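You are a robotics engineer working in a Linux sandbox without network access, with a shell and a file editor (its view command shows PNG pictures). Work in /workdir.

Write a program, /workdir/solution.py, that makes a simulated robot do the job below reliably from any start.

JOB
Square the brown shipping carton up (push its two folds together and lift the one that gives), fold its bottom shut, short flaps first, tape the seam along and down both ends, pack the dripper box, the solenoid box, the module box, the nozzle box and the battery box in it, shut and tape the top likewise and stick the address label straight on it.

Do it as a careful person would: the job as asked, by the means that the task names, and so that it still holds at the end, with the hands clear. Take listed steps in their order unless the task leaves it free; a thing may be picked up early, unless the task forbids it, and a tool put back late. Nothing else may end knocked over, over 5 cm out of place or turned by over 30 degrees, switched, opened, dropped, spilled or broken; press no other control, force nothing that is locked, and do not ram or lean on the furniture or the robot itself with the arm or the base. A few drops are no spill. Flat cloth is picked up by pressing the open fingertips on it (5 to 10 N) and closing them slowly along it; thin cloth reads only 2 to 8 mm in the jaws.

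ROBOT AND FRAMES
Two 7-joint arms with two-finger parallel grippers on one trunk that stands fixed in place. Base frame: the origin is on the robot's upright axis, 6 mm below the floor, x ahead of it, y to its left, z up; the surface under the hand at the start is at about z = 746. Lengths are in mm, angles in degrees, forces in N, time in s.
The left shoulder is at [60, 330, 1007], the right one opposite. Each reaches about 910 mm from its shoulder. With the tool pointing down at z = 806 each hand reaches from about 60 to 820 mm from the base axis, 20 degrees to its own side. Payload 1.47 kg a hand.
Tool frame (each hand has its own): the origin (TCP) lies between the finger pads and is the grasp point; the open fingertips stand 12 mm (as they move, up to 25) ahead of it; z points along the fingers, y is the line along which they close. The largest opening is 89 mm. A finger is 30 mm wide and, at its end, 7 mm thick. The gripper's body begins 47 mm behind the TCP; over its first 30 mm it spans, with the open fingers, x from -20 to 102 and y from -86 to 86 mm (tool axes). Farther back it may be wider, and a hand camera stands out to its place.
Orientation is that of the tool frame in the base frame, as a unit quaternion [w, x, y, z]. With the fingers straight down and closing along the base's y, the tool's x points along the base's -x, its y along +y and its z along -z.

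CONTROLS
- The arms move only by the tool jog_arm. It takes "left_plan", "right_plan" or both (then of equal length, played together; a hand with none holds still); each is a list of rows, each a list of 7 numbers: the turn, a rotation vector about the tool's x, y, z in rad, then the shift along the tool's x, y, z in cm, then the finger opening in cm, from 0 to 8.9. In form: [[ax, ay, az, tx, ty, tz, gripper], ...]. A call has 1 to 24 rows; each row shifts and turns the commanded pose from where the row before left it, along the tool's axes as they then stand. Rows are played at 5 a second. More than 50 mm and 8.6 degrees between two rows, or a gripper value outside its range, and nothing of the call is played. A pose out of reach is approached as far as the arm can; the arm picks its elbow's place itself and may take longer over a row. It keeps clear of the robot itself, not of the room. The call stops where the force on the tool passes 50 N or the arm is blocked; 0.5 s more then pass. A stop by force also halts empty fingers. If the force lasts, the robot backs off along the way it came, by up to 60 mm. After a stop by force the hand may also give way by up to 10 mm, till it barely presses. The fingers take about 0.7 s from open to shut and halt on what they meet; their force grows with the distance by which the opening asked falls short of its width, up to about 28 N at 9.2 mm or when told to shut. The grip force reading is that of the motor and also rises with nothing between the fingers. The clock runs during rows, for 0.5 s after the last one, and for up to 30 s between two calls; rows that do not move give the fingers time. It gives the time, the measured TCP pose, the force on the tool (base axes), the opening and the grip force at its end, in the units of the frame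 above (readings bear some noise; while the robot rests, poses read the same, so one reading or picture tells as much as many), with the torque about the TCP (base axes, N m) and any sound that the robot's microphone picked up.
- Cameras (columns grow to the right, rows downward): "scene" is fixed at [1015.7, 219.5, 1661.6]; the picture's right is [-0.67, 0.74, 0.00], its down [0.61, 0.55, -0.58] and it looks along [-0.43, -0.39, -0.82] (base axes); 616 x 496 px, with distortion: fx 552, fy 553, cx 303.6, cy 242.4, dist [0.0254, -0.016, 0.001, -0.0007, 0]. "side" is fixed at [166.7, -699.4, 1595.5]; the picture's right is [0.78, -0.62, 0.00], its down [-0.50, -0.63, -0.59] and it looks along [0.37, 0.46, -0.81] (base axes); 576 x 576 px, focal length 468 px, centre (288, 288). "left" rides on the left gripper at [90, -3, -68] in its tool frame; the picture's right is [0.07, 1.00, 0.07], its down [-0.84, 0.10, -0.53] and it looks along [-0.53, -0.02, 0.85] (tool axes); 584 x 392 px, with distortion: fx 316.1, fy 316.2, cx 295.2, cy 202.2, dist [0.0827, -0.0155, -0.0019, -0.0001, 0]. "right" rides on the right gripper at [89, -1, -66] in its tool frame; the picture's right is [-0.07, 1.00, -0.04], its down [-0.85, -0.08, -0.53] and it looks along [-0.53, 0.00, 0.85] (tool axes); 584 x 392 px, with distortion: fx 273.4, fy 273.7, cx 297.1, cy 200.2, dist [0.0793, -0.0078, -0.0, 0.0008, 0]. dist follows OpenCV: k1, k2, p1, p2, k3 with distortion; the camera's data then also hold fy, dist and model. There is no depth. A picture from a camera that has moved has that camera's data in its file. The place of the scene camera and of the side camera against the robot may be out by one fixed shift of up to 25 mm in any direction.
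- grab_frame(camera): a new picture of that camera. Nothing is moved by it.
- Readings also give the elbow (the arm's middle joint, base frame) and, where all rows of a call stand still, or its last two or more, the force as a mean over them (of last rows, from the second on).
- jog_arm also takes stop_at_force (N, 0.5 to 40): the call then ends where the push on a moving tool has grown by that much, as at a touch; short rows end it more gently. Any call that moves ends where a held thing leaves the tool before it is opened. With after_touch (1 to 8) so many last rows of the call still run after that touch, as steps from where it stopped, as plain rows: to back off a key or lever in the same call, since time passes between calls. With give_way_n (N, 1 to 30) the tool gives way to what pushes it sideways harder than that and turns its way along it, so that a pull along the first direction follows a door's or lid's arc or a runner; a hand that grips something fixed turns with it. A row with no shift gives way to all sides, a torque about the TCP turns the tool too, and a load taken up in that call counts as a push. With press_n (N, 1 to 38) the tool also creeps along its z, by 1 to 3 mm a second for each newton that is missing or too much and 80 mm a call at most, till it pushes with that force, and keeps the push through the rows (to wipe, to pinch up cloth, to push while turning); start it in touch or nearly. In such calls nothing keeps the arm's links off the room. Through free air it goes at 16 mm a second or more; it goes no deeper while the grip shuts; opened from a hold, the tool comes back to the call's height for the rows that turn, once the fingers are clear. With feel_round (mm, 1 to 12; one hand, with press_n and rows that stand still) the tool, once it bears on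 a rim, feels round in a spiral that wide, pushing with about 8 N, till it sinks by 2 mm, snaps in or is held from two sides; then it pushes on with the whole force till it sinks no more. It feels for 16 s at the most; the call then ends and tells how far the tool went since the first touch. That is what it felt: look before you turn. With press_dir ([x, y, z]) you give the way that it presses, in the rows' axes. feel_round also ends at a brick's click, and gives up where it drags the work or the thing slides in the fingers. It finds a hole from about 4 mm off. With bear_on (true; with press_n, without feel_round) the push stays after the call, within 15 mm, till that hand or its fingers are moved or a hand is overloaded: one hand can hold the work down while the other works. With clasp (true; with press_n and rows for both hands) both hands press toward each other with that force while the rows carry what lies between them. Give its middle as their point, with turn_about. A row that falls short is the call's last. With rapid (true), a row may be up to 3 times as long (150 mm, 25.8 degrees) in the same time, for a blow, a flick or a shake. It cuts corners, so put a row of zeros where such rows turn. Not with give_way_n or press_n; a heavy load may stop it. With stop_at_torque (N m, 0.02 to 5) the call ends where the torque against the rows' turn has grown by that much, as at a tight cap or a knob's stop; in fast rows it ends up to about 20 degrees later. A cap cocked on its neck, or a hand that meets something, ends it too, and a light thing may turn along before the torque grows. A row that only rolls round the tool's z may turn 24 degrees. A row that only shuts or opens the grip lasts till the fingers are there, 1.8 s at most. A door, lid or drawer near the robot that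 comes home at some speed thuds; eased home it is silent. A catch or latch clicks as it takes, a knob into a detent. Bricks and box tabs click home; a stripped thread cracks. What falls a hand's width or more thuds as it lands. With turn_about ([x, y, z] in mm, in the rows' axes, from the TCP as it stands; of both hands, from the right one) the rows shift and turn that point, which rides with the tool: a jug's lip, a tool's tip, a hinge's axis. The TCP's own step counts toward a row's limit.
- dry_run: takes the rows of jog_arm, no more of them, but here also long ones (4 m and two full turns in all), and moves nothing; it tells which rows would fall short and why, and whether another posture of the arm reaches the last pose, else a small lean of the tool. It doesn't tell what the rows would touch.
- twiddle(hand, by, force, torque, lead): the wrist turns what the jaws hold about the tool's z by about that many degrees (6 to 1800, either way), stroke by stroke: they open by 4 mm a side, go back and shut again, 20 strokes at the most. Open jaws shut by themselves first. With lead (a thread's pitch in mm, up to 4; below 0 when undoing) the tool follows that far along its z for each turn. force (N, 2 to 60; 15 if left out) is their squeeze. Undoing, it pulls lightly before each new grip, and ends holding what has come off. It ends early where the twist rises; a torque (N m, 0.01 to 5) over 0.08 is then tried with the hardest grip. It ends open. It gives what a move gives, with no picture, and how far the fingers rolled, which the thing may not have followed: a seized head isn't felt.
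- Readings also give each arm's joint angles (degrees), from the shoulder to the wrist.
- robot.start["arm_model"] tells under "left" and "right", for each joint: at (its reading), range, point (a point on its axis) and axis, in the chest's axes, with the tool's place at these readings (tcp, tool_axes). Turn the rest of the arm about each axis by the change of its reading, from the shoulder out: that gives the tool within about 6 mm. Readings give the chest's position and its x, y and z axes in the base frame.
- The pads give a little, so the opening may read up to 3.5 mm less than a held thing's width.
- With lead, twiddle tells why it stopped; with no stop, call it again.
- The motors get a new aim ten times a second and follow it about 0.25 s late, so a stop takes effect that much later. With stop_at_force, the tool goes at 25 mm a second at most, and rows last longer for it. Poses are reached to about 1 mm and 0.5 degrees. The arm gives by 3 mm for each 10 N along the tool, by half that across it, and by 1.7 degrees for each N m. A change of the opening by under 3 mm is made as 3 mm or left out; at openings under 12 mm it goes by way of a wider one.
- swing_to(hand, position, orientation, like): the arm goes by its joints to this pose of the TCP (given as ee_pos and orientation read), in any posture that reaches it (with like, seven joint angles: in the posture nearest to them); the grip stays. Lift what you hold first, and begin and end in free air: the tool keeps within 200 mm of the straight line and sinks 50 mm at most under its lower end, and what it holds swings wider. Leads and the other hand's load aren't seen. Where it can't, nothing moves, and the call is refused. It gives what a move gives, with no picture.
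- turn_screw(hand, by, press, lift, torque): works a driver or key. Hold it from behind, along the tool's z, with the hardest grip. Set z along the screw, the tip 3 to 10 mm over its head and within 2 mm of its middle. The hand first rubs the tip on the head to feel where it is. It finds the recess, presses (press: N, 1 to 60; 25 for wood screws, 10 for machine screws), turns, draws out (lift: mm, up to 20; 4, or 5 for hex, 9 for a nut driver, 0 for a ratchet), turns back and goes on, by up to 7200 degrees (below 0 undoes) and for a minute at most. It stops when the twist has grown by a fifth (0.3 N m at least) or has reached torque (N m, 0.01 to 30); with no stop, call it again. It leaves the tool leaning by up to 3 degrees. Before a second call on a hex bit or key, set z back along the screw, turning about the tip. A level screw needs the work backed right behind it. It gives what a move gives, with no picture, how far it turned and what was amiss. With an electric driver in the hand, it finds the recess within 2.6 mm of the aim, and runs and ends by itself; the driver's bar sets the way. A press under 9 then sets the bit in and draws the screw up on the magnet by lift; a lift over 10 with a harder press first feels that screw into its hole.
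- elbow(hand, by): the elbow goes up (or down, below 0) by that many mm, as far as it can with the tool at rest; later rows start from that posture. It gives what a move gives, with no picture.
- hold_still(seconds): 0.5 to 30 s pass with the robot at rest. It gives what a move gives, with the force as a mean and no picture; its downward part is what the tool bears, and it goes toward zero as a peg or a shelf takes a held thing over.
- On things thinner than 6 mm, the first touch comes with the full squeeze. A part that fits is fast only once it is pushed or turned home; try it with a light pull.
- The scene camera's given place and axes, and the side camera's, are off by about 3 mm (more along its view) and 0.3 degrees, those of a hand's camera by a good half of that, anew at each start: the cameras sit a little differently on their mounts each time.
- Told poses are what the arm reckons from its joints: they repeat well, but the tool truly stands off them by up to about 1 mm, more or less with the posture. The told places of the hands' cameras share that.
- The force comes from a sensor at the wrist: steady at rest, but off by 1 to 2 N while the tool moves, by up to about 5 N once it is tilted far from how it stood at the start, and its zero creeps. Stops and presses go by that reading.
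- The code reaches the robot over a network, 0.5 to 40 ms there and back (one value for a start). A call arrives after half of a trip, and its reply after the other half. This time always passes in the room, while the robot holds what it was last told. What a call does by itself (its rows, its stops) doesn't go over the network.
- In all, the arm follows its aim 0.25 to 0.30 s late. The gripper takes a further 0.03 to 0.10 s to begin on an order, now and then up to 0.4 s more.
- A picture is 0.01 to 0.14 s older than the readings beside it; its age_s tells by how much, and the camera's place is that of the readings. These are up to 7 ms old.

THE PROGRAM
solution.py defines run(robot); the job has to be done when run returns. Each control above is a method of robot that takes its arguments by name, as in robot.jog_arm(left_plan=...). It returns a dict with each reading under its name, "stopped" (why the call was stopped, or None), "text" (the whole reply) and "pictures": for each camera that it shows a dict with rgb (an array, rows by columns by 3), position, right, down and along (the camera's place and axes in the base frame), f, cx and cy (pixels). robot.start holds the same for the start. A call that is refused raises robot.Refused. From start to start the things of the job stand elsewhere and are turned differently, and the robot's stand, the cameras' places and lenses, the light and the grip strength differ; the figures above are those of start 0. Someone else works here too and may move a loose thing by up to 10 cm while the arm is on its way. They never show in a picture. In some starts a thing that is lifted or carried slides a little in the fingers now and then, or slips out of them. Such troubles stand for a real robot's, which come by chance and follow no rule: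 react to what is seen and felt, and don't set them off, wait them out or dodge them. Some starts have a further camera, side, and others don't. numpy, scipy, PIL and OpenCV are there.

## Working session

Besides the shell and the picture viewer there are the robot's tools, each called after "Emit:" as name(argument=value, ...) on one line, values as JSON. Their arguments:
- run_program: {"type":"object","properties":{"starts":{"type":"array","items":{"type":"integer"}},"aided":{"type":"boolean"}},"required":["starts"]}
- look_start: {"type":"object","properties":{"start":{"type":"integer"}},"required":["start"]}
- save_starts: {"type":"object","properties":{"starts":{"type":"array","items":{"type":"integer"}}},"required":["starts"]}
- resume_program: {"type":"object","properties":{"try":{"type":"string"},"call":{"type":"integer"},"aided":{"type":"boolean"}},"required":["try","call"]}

Start 0 reads:
clock: 0.0
left_ee_pos: [373.0, 117.4, 1085.6]
left_orientation: [0.002, 0.003, 1.0, 0.0]
left_wrist_force: [0.0, 0.0, 0.0]
left_torque: [0.0, 0.0, 0.0]
left_width: 88.8
left_grip_force: 0.0
left_joint angles: [57.9, -20.8, -19.1, 116.9, -6.9, 82.7, -139.5]
left_elbow: [44.1, 388.0, 1298.9]
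right_ee_pos: [443.1, -242.9, 1098.1]
right_orientation: [0.001, 0.001, 1.0, 0.0]
right_wrist_force: [0.0, 0.0, 0.0]
right_torque: [0.0, 0.0, 0.0]
right_width: 88.8
right_grip_force: 0.1
right_joint angles: [88.0, -35.5, -53.6, 110.5, -28.0, 92.1, -140.9]
right_elbow: [97.2, -476.0, 1264.1]
chest position: [0.1, 0.0, 1007.1]
chest axes: [[1.0, -0.0002, 0.0], [0.0002, 1.0, 0.0], [0.0, 0.0, 1.0]]
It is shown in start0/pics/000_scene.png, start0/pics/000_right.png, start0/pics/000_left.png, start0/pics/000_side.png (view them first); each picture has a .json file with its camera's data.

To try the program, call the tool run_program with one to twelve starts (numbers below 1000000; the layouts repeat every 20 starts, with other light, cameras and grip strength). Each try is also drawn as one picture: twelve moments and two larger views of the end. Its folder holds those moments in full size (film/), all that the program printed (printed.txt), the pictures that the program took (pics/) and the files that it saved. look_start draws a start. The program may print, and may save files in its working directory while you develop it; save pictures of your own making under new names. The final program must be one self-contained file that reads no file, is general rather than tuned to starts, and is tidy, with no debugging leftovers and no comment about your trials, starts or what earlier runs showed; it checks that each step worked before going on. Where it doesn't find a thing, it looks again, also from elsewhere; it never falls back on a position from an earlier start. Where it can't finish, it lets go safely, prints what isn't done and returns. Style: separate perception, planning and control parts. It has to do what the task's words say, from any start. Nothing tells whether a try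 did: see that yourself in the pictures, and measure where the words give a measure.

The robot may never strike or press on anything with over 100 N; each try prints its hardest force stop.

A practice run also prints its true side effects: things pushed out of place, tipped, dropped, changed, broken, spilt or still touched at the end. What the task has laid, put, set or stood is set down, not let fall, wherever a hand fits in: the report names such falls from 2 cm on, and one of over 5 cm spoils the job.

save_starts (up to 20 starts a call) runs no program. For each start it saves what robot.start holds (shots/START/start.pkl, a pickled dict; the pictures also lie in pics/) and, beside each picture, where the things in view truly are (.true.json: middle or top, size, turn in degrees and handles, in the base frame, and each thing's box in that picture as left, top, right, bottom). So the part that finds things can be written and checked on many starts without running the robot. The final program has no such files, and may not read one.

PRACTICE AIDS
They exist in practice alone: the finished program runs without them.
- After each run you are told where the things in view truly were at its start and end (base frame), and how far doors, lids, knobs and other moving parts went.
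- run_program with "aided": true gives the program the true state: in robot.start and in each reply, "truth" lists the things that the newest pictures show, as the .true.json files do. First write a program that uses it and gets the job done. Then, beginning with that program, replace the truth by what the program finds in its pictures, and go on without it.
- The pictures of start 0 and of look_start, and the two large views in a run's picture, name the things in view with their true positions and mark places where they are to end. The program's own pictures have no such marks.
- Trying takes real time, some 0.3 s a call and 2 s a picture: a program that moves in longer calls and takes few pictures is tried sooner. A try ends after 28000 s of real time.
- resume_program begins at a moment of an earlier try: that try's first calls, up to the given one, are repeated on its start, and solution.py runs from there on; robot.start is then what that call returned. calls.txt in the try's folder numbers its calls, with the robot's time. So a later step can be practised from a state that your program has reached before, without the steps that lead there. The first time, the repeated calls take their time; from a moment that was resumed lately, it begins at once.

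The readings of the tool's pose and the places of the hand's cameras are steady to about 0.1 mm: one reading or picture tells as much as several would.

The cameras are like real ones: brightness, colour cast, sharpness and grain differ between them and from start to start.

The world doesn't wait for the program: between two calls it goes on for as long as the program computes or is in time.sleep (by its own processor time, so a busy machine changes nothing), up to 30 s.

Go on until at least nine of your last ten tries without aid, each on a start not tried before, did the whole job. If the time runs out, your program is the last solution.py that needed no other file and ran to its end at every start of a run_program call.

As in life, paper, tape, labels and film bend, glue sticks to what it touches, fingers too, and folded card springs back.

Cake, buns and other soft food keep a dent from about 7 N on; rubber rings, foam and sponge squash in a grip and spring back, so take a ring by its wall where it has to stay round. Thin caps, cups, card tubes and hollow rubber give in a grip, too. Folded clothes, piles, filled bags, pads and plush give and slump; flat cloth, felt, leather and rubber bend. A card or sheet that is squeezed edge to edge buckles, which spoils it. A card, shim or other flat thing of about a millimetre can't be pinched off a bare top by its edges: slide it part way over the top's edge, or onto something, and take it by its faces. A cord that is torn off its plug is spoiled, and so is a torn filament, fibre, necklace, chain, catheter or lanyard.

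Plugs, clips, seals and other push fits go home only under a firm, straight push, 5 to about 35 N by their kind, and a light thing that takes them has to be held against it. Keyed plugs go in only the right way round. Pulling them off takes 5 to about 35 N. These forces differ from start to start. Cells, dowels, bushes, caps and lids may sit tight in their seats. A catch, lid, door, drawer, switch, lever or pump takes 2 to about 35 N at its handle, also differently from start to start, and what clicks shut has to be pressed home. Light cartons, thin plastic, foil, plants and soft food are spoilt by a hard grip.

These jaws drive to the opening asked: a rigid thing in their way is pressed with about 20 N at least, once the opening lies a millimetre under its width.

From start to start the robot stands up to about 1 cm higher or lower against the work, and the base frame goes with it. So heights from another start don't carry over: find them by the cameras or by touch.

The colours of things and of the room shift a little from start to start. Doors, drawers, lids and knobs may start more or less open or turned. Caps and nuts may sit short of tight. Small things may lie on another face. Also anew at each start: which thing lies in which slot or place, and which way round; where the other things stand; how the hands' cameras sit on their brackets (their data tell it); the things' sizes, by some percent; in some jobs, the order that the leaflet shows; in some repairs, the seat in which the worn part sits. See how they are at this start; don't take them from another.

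```bash
cd /workdir; ls -laR . | head -50; cat start0/pics/*.json; nproc; free -g; python3 -V; pip list 2>/dev/null
```

```text
.:
total 16
drwxr-xr-x  4 agent agent 4096 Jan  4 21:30 .
drwxr-xr-x 22 root  root  4096 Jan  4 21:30 ..
drwxr-xr-x  2 agent agent 4096 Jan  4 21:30 pics
drwxr-xr-x  3 agent agent 4096 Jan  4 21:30 start0

./pics:
total 8
drwxr-xr-x 2 agent agent 4096 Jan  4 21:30 .
drwxr-xr-x 4 agent agent 4096 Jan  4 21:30 ..

./start0:
total 12
drwxr-xr-x 3 agent agent 4096 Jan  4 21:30 .
drwxr-xr-x 4 agent agent 4096 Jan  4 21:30 ..
drwxr-xr-x 2 agent agent 4096 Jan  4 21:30 pics

./start0/pics:
total 1636
drwxr-xr-x 2 agent agent   4096 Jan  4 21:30 .
drwxr-xr-x 3 agent agent   4096 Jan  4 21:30 ..
-rw-r--r-- 1 agent agent    278 Jan  1  1970 000_left.json
-rw-r--r-- 1 agent agent 351206 Jan  1  1970 000_left.png
-rw-r--r-- 1 agent agent    273 Jan  1  1970 000_right.json
-rw-r--r-- 1 agent agent 332035 Jan  1  1970 000_right.png
-rw-r--r-- 1 agent agent    271 Jan  1  1970 000_scene.json
-rw-r--r-- 1 agent agent 422016 Jan  1  1970 000_scene.png
-rw-r--r-- 1 agent agent    197 Jan  1  1970 000_side.json
-rw-r--r-- 1 agent agent 534074 Jan  1  1970 000_side.png
{"position": [282.7, 114.3, 1153.3], "right": [-0.0612, 0.9955, -0.0725], "down": [0.8424, 0.0905, 0.5312], "along": [0.5353, -0.0286, -0.8442], "f": 316.1, "cx": 295.2, "cy": 202.2, "fy": 316.2, "dist": [0.0827, -0.0155, -0.0019, -0.0001, 0], "model": "radial", "age_s": 0.108}{"position": [353.5, -243.2, 1165.6], "right": [0.0689, 0.9967, 0.042], "down": [0.8431, -0.0806, 0.5318], "along": [0.5333, -0.0013, -0.8459], "f": 273.4, "cx": 297.1, "cy": 200.2, "fy": 273.7, "dist": [0.0793, -0.0078, -0.0, 0.0008, 0], "model": "radial", "age_s": 0.091}{"position": [1015.7, 219.5, 1661.6], "right": [-0.6675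, 0.7446, 0.0], "down": [0.608, 0.545, -0.5773], "along": [-0.4299, -0.3853, -0.8165], "f": 552.0, "cx": 303.6, "cy": 242.4, "fy": 553.0, "dist": [0.0254, -0.016, 0.001, -0.0007, 0], "model": "radial", "age_s": 0.09}{"position": [166.7, -699.4, 1595.5], "right": [0.7848, -0.6198, 0.0], "down": [-0.4997, -0.6327, -0.5915], "along": [0.3666, 0.4642, -0.8063], "f": 467.8, "cx": 288.0, "cy": 288.0, "age_s": 0.079}2
               total        used        free      shared  buff/cache   available
Mem:               3           0           3           0           0           3
Swap:              0           0           0
Python 3.13.15
```

View /workdir/start0/pics/000_scene.png

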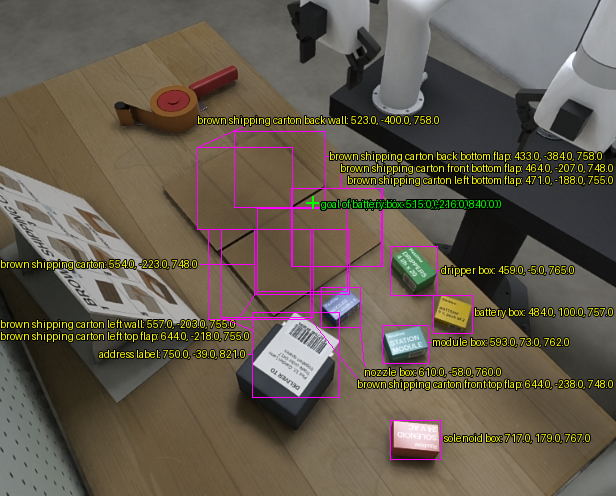

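View /workdir/start0/pics/000_side.png

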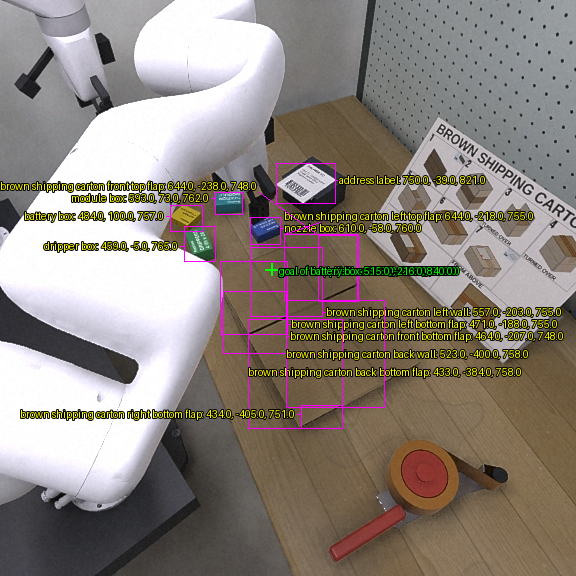

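View /workdir/start0/pics/000_left.png

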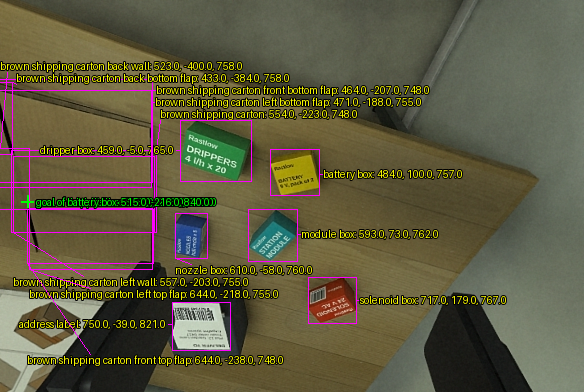

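View /workdir/start0/pics/000_right.png

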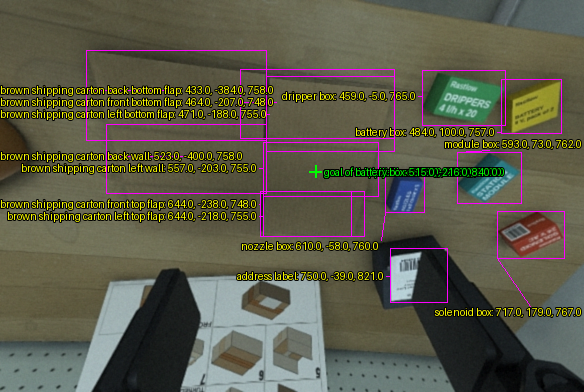

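Emit:
save_starts(starts=[0,1,2,3,4,5,6,7,8,9,10,11,12,13,14,15,16,17,18,19])

```text
shots/0: start.pkl, pics/000_scene.true.json, pics/000_right.true.json, pics/000_left.true.json, pics/000_side.true.json
shots/1: start.pkl, pics/000_scene.true.json, pics/000_right.true.json, pics/000_left.true.json, pics/000_side.true.json
shots/2: start.pkl, pics/000_scene.true.json, pics/000_right.true.json, pics/000_left.true.json, pics/000_side.true.json
shots/3: start.pkl, pics/000_scene.true.json, pics/000_right.true.json, pics/000_left.true.json, pics/000_side.true.json
shots/4: start.pkl, pics/000_scene.true.json, pics/000_right.true.json, pics/000_left.true.json, pics/000_side.true.json
shots/5: start.pkl, pics/000_scene.true.json, pics/000_right.true.json, pics/000_left.true.json, pics/000_side.true.json
shots/6: start.pkl, pics/000_scene.true.json, pics/000_right.true.json, pics/000_left.true.json, pics/000_side.true.json
shots/7: start.pkl, pics/000_scene.true.json, pics/000_right.true.json, pics/000_left.true.json, pics/000_side.true.json
shots/8: start.pkl, pics/000_scene.true.json, pics/000_right.true.json, pics/000_left.true.json, pics/000_side.true.json
shots/9: start.pkl, pics/000_scene.true.json, pics/000_right.true.json, pics/000_left.true.json, pics/000_side.true.json
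shots/10: start.pkl, pics/000_scene.true.json, pics/000_right.true.json, pics/000_left.true.json, pics/000_side.true.json
shots/11: start.pkl, pics/000_scene.true.json, pics/000_right.true.json, pics/000_left.true.json, pics/000_side.true.json
shots/12: start.pkl, pics/000_scene.true.json, pics/000_right.true.json, pics/000_left.true.json, pics/000_side.true.json
shots/13: start.pkl, pics/000_scene.true.json, pics/000_right.true.json, pics/000_left.true.json, pics/000_side.true.json
shots/14: start.pkl, pics/000_scene.true.json, pics/000_right.true.json, pics/000_left.true.json, pics/000_side.true.json
shots/15: start.pkl, pics/000_scene.true.json, pics/000_right.true.json, pics/000_left.true.json, pics/000_side.true.json
shots/16: start.pkl, pics/000_scene.true.json, pics/000_right.true.json, pics/000_left.true.json, pics/000_side.true.json
shots/17: start.pkl, pics/000_scene.true.json, pics/000_right.true.json, pics/000_left.true.json, pics/000_side.true.json
shots/18: start.pkl, pics/000_scene.true.json, pics/000_right.true.json, pics/000_left.true.json, pics/000_side.true.json
shots/19: start.pkl, pics/000_scene.true.json, pics/000_right.true.json, pics/000_left.true.json, pics/000_side.true.json
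```

```bash
cd /workdir; ls shots/0 shots/0/pics; python3 -c "
import json,pickle
d=json.load(open('shots/0/pics/000_scene.true.json'))
print(type(d))
for x in (d if isinstance(d,list) else d.items()): print(x)
s=pickle.load(open('shots/0/start.pkl','rb'))
for k,v in s.items():
    if k!='pictures': print(k,v)
for k,v in s['pictures'].items(): print(k,{a:(b if a!='rgb' else b.shape) for a,b in v.items()})
"; python3 -c "
import numpy,scipy,cv2,PIL;print(numpy.__version__,scipy.__version__,cv2.__version__)
import pkgutil;print([m.name for m in pkgutil.iter_modules() if 'site-packages' in str(m.module_finder)])"
```

```text
shots/0:
pics
start.pkl

shots/0/pics:
000_left.json
000_left.png
000_left.true.json
000_right.json
000_right.png
000_right.true.json
000_scene.json
000_scene.png
000_scene.true.json
000_side.json
000_side.png
000_side.true.json
<class 'dict'>
('time_s', 0.0)
('things', [{'name': 'brown shipping carton', 'centre': [554.0, -223.0, 748.0], 'size': [220.0, 91.0, 4.0], 'yaw': -100.0, 'tilt': 0, 'foot_top_z': [746.0, 750.0], 'box': [254, 229, 349, 294]}, {'name': 'dripper box', 'centre': [459.0, -5.0, 765.0], 'size': [75.0, 47.0, 37.0], 'yaw': 74.0, 'tilt': 0, 'foot_top_z': [746.0, 784.0], 'box': [390, 246, 437, 295]}, {'name': 'brown shipping carton inside', 'top': [515.0, -216.0, 840.0], 'size': [208.0, 168.0], 'yaw': -100.0}, {'name': 'solenoid box', 'centre': [717.0, 179.0, 767.0], 'size': [70.0, 41.0, 41.0], 'yaw': -53.0, 'tilt': 0, 'foot_top_z': [746.0, 787.0], 'box': [390, 420, 440, 459]}, {'name': 'module box', 'centre': [593.0, 73.0, 762.0], 'size': [65.0, 42.0, 32.0], 'yaw': 146.0, 'tilt': 0, 'foot_top_z': [746.0, 778.0], 'box': [382, 325, 428, 363]}, {'name': 'nozzle box', 'centre': [610.0, -58.0, 760.0], 'size': [61.0, 39.0, 28.0], 'yaw': 171.0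, 'tilt': 0, 'foot_top_z': [746.0, 774.0], 'box': [321, 287, 360, 327]}, {'name': 'battery box', 'centre': [484.0, 100.0, 757.0], 'size': [56.0, 50.0, 21.0], 'yaw': 109.0, 'tilt': 0, 'foot_top_z': [746.0, 767.0], 'box': [433, 295, 472, 333]}, {'name': 'address label', 'centre': [750.0, -39.0, 821.0], 'size': [91.0, 114.0, 0.0], 'yaw': -84.0, 'tilt': 0, 'foot_top_z': [821.0, 822.0], 'box': [252, 312, 339, 397]}, {'name': 'brown shipping carton left bottom flap', 'centre': [471.0, -188.0, 755.0], 'handles': [[430.0, -210.0, 756.0]], 'moves': 'turns', 'axis': [-0.17, -0.98, 0.03], 'pivot': [516.0, -196.0, 755.0], 'now': 0.0, 'shut_open': [90.0, 0.0], 'box': [291, 188, 381, 266]}, {'name': 'brown shipping carton front bottom flap', 'centre': [464.0, -207.0, 748.0], 'handles': [[433.0, -166.0, 748.0]], 'moves': 'turns', 'axis': [0.17, 0.99, 0.0], 'pivot': [509.0, -215.0, 748.0], 'now': 0.0, 'shut_open': [90.0, 0.0], 'box': [292, 188, 382, 266]}, {'name': 'brown shipping carton left wall', 'centre': [557.0, -203.0, 755.0], 'moves': 'turns', 'axis': [-0.99, 0.17, 0.0], 'pivot': [542.0, -291.0, 756.0], 'now': 2.0, 'shut_open': [90.0, 0.0], 'box': [257, 208, 347, 291]}, {'name': 'brown shipping carton back bottom flap', 'centre': [433.0, -384.0, 758.0], 'handles': [[391.0, -413.0, 758.0]], 'moves': 'turns', 'axis': [-0.17, -0.99, 0.0], 'pivot': [478.0, -392.0, 758.0], 'now': 0.0, 'shut_open': [90.0, 0.0], 'box': [234, 131, 325, 207]}, {'name': 'brown shipping carton back wall', 'centre': [523.0, -400.0, 758.0], 'moves': 'turns', 'axis': [-0.99, 0.17, 0.0], 'pivot': [505.0, -508.0, 756.0], 'now': 178.0, 'shut_open': [90.0, 0.0], 'box': [197, 147, 292, 229]}, {'name': 'brown shipping carton right bottom flap', 'centre': [434.0, -405.0, 751.0], 'handles': [[402.0, -370.0, 750.0]], 'moves':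 'turns', 'axis': [0.17, 0.98, -0.03], 'pivot': [479.0, -413.0, 751.0], 'now': -0.0, 'shut_open': [90.0, 0.0]}, {'name': 'brown shipping carton left top flap', 'centre': [644.0, -218.0, 755.0], 'handles': [[680.0, -224.0, 755.0]], 'moves': 'turns', 'axis': [0.17, 0.98, -0.03], 'pivot': [599.0, -210.0, 755.0], 'now': 0.0, 'shut_open': [90.0, 0.0], 'box': [221, 229, 313, 317]}, {'name': 'brown shipping carton front top flap', 'centre': [644.0, -238.0, 748.0], 'handles': [[681.0, -244.0, 748.0]], 'moves': 'turns', 'axis': [-0.17, -0.99, 0.0], 'pivot': [599.0, -230.0, 748.0], 'now': 0.0, 'shut_open': [90.0, 0.0], 'box': [208, 229, 310, 319]}])
stopped None
text clock: 0.0
left_ee_pos: [373.0, 117.4, 1085.6]
left_orientation: [0.002, 0.003, 1.0, 0.0]
left_wrist_force: [0.0, 0.0, 0.0]
left_torque: [0.0, 0.0, 0.0]
left_width: 88.8
left_grip_force: 0.0
left_joint angles: [57.9, -20.8, -19.1, 116.9, -6.9, 82.7, -139.5]
left_elbow: [44.1, 388.0, 1298.9]
right_ee_pos: [443.1, -242.9, 1098.1]
right_orientation: [0.001, 0.001, 1.0, 0.0]
right_wrist_force: [0.0, 0.0, 0.0]
right_torque: [0.0, 0.0, 0.0]
right_width: 88.8
right_grip_force: 0.1
right_joint angles: [88.0, -35.5, -53.6, 110.5, -28.0, 92.1, -140.9]
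right_elbow: [97.2, -476.0, 1264.1]
chest position: [0.1, 0.0, 1007.1]
chest axes: [[1.0, -0.0002, 0.0], [0.0002, 1.0, 0.0], [0.0, 0.0, 1.0]]
clock 0.0
left_ee_pos [373.0, 117.4, 1085.6]
left_orientation [0.002, 0.003, 1.0, 0.0]
left_wrist_force [0.0, 0.0, 0.0]
left_torque [0.0, 0.0, 0.0]
left_width 88.8
left_grip_force 0.0
left_joint angles [57.9, -20.8, -19.1, 116.9, -6.9, 82.7, -139.5]
left_elbow [44.1, 388.0, 1298.9]
right_ee_pos [443.1, -242.9, 1098.1]
right_orientation [0.001, 0.001, 1.0, 0.0]
right_wrist_force [0.0, 0.0, 0.0]
right_torque [0.0, 0.0, 0.0]
right_width 88.8
right_grip_force 0.1
right_joint angles [88.0, -35.5, -53.6, 110.5, -28.0, 92.1, -140.9]
right_elbow [97.2, -476.0, 1264.1]
chest position [0.1, 0.0, 1007.1]
chest axes [[1.0, -0.0002, 0.0], [0.0002, 1.0, 0.0], [0.0, 0.0, 1.0]]
arm_model {'left': {'at': [57.86, -20.79, -19.13, 116.94, -6.89, 82.72, -139.52], 'range': [[-175.0, 175.0], [-116.0, 118.0], [-175.0, 175.0], [-3.0, 181.0], [-175.0, 175.0], [-95.0, 178.0], [-175.0, 175.0]], 'point': [[60.0, 330.0, 0.0], [60.0, 330.0, 0.0], [4.7, 418.1, 273.9], [43.9, 388.0, 291.5], [314.6, 166.8, 325.2], [314.6, 166.8, 325.2], [372.5, 117.3, 228.4]], 'axis': [[0.0, 0.0, -1.0], [0.8467, 0.532, 0.0], [0.1888, -0.3006, -0.9349], [0.637, 0.762, -0.1163], [-0.7518, 0.6475, 0.1246], [0.6528, 0.7575, 0.0027], [-0.0034, -0.0006, 1.0]], 'slides': [False, False, False, False, False, False, False], 'tcp': [373.0, 117.3, 78.6], 'tool_axes': [[-1.0, 0.0049, -0.0034], [0.0049, 1.0, 0.0006], [0.0034, 0.0006, -1.0]]}, 'right': {'at': [87.98, -35.52, -53.58, 110.53, -27.95, 92.08, -140.87], 'range': [[-175.0, 175.0], [-116.0, 118.0], [-175.0, 175.0], [-3.0, 181.0], [-175.0, 175.0], [-95.0, 178.0], [-175.0, 175.0]], 'point': [[60.0, -330.0, 0.0], [60.0, -330.0, 0.0], [54.0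, -500.1, 238.5], [97.1, -476.3, 256.6], [383.8, -290.5, 337.9], [383.8, -290.5, 337.9], [443.0, -242.7, 241.0]], 'axis': [[0.0, 0.0, 1.0], [-0.9994, 0.0353, 0.0], [-0.0205, -0.5806, 0.8139], [-0.5701, 0.6756, 0.4675], [0.7763, 0.6292, 0.0375], [-0.6296, 0.7769, -0.001], [0.0015, -0.0001, -1.0]], 'slides': [False, False, False, False, False, False, False], 'tcp': [443.3, -242.7, 91.2], 'tool_axes': [[-1.0, 0.0018, -0.0015], [0.0018, 1.0, -0.0001], [0.0015, -0.0001, -1.0]]}}
scene {'position': array([1015.7,  219.5, 1661.6]), 'right': array([-0.6675,  0.7446,  0.    ]), 'down': array([ 0.608 ,  0.545 , -0.5773]), 'along': array([-0.4299, -0.3853, -0.8165]), 'f': 552.0, 'cx': 303.6, 'cy': 242.4, 'fy': 553.0, 'dist': array([ 0.0254, -0.016 ,  0.001 , -0.0007,  0.    ]), 'model': 'radial', 'age_s': 0.09, 'rgb': (496, 616, 3)}
right {'position': array([ 353.5, -243.2, 1165.6]), 'right': array([0.0689, 0.9967, 0.042 ]), 'down': array([ 0.8431, -0.0806,  0.5318]), 'along': array([ 0.5333, -0.0013, -0.8459]), 'f': 273.4, 'cx': 297.1, 'cy': 200.2, 'fy': 273.7, 'dist': array([ 0.0793, -0.0078, -0.    ,  0.0008,  0.    ]), 'model': 'radial', 'age_s': 0.091, 'rgb': (392, 584, 3)}
left {'position': array([ 282.7,  114.3, 1153.3]), 'right': array([-0.0612,  0.9955, -0.0725]), 'down': array([0.8424, 0.0905, 0.5312]), 'along': array([ 0.5353, -0.0286, -0.8442]), 'f': 316.1, 'cx': 295.2, 'cy': 202.2, 'fy': 316.2, 'dist': array([ 0.0827, -0.0155, -0.0019, -0.0001,  0.    ]), 'model': 'radial', 'age_s': 0.108, 'rgb': (392, 584, 3)}
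side {'position': array([ 166.7, -699.4, 1595.5]), 'right': array([ 0.7848, -0.6198,  0.    ]), 'down': array([-0.4997, -0.6327, -0.5915]), 'along': array([ 0.3666,  0.4642, -0.8063]), 'f': 467.8, 'cx': 288.0, 'cy': 288.0, 'age_s': 0.079, 'rgb': (576, 576, 3)}
2.3.5 1.16.1 4.12.0
['OpenGL', 'PIL', 'absl', 'etils', 'fsspec', 'glfw', 'importlib_resources', 'mujoco', 'numpy', 'scipy', 'typing_extensions', 'zipp']
```

```bash
cd /workdir; mkdir -p v; python3 -c "
import pickle,numpy as np,cv2
for cam in ['scene','side']:
  for g in range(2):
    ims=[]
    for i in range(g*10,g*10+10):
        s=pickle.load(open(f'shots/{i}/start.pkl','rb'))
        im=s['pictures'][cam]['rgb'][:,:,::-1]
        print(i,cam,im.shape,s['pictures'][cam]['position'],s['pictures'][cam]['f'],[ (s['pictures'][c]['rgb'].shape,s['pictures'][c]['f']) for c in ['left','right']])
        im=cv2.resize(im,(500,400)); cv2.putText(im,str(i),(5,25),0,1,(0,255,255),2)
        ims.append(im)
    ims+= [ims[0]*0]*2
    cv2.imwrite(f'v/{cam}{g}.png',np.vstack([np.hstack(ims[k*4:k*4+4]) for k in range(3)]))
"
```

```text
0 scene (496, 616, 3) [1015.7  219.5 1661.6] 552.0 [((392, 584, 3), 316.1), ((392, 584, 3), 273.4)]
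1 scene (496, 616, 3) [ -84.7  331.9 1550.5] 682.2 [((392, 584, 3), 268.3), ((392, 584, 3), 276.7)]
2 scene (496, 616, 3) [ 260.9 -688.  1519.8] 512.3 [((392, 584, 3), 255.8), ((392, 584, 3), 267.5)]
3 scene (496, 616, 3) [ 182.6 -734.6 1377.5] 488.1 [((392, 584, 3), 301.2), ((392, 584, 3), 320.6)]
4 scene (496, 616, 3) [1242.2  221.3 2001.4] 563.8 [((392, 584, 3), 291.7), ((392, 584, 3), 259.7)]
5 scene (496, 616, 3) [ 779.2 -414.4 1627.7] 419.7 [((392, 584, 3), 264.2), ((392, 584, 3), 285.7)]
6 scene (496, 616, 3) [ 194.7 -806.2 1393.2] 616.0 [((392, 584, 3), 319.4), ((392, 584, 3), 262.3)]
7 scene (496, 616, 3) [ 297.4 -681.5 1487.7] 576.6 [((392, 584, 3), 295.8), ((392, 584, 3), 290.0)]
8 scene (496, 616, 3) [ 907.1   44.1 1626.7] 528.8 [((392, 584, 3), 265.7), ((392, 584, 3), 267.1)]
9 scene (496, 616, 3) [ 310.9 -917.4 1392.5] 624.8 [((392, 584, 3), 270.1), ((392, 584, 3), 253.3)]
10 scene (496, 616, 3) [ 374.1 -588.3 1518.2] 595.8 [((392, 584, 3), 267.3), ((392, 584, 3), 306.9)]
11 scene (496, 616, 3) [ 800.9 -798.1 1450.7] 559.3 [((392, 584, 3), 276.5), ((392, 584, 3), 249.1)]
12 scene (496, 616, 3) [ 225.9 -842.  1384.8] 607.0 [((392, 584, 3), 312.1), ((392, 584, 3), 260.7)]
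13 scene (496, 616, 3) [ 276.3 -717.3 1504.9] 682.2 [((392, 584, 3), 306.9), ((392, 584, 3), 249.6)]
14 scene (496, 616, 3) [ 799.8 -498.7 1639.5] 406.4 [((392, 584, 3), 267.3), ((392, 584, 3), 302.4)]
15 scene (496, 616, 3) [ 207.9 -760.8 1367.5] 549.5 [((392, 584, 3), 323.7), ((392, 584, 3), 315.3)]
16 scene (496, 616, 3) [ 206.8 -597.8 1379.5] 498.2 [((392, 584, 3), 268.3), ((392, 584, 3), 242.1)]
17 scene (496, 616, 3) [ 907.4   95.4 1645.5] 515.2 [((392, 584, 3), 277.0), ((392, 584, 3), 307.0)]
18 scene (496, 616, 3) [  -96.4 -1164.9  2161.3] 695.9 [((392, 584, 3), 276.0), ((392, 584, 3), 252.4)]
19 scene (496, 616, 3) [ 319.6 -817.  1812. ] 675.4 [((392, 584, 3), 309.2), ((392, 584, 3), 253.8)]
0 side (576, 576, 3) [ 166.7 -699.4 1595.5] 467.8 [((392, 584, 3), 316.1), ((392, 584, 3), 273.4)]
1 side (576, 576, 3) [ 834.6  329.3 1549.4] 436.9 [((392, 584, 3), 268.3), ((392, 584, 3), 276.7)]
2 side (576, 576, 3) [  108.2 -1206.1  2040. ] 791.3 [((392, 584, 3), 255.8), ((392, 584, 3), 267.5)]
3 side (576, 576, 3) [  -42.3 -1334.2  1768.1] 791.3 [((392, 584, 3), 301.2), ((392, 584, 3), 320.6)]
4 side (576, 576, 3) [ -36.5   42.3 2199.1] 791.3 [((392, 584, 3), 291.7), ((392, 584, 3), 259.7)]
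5 side (576, 576, 3) [  65.5 -922.5 1734.6] 726.0 [((392, 584, 3), 264.2), ((392, 584, 3), 285.7)]
6 side (576, 576, 3) [ 853.  -956.2 1802.7] 760.8 [((392, 584, 3), 319.4), ((392, 584, 3), 262.3)]
7 side (576, 576, 3) [1079.  -244.6 1579.1] 556.0 [((392, 584, 3), 295.8), ((392, 584, 3), 290.0)]
8 side (576, 576, 3) [ 150.9   76.9 1752.2] 607.6 [((392, 584, 3), 265.7), ((392, 584, 3), 267.1)]
9 side (576, 576, 3) [  764.7 -1529.8  1780.4] 791.3 [((392, 584, 3), 270.1), ((392, 584, 3), 253.3)]
10 side (576, 576, 3) [ 996.5  496.9 1518.8] 514.2 [((392, 584, 3), 267.3), ((392, 584, 3), 306.9)]
11 side (576, 576, 3) [   4.9 -773.2 1144.6] 614.8 [((392, 584, 3), 276.5), ((392, 584, 3), 249.1)]
12 side (576, 576, 3) [   82.  -1329.4  1958.8] 791.3 [((392, 584, 3), 312.1), ((392, 584, 3), 260.7)]
13 side (576, 576, 3) [  112.7 -1291.1  1959.1] 791.3 [((392, 584, 3), 306.9), ((392, 584, 3), 249.6)]
14 side (576, 576, 3) [ 196.9  423.4 1640. ] 596.9 [((392, 584, 3), 267.3), ((392, 584, 3), 302.4)]
15 side (576, 576, 3) [ 888.9 -954.9 1646.7] 791.3 [((392, 584, 3), 323.7), ((392, 584, 3), 315.3)]
16 side (576, 576, 3) [1029.6 -397.8 1378.4] 622.7 [((392, 584, 3), 268.3), ((392, 584, 3), 242.1)]
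17 side (576, 576, 3) [  31.3 -457.5 2109.1] 680.2 [((392, 584, 3), 277.0), ((392, 584, 3), 307.0)]
18 side (576, 576, 3) [  68.2 -890.2 1374.2] 653.6 [((392, 584, 3), 276.0), ((392, 584, 3), 252.4)]
19 side (576, 576, 3) [1011.4  -48.8 1650.9] 547.0 [((392, 584, 3), 309.2), ((392, 584, 3), 253.8)]
```

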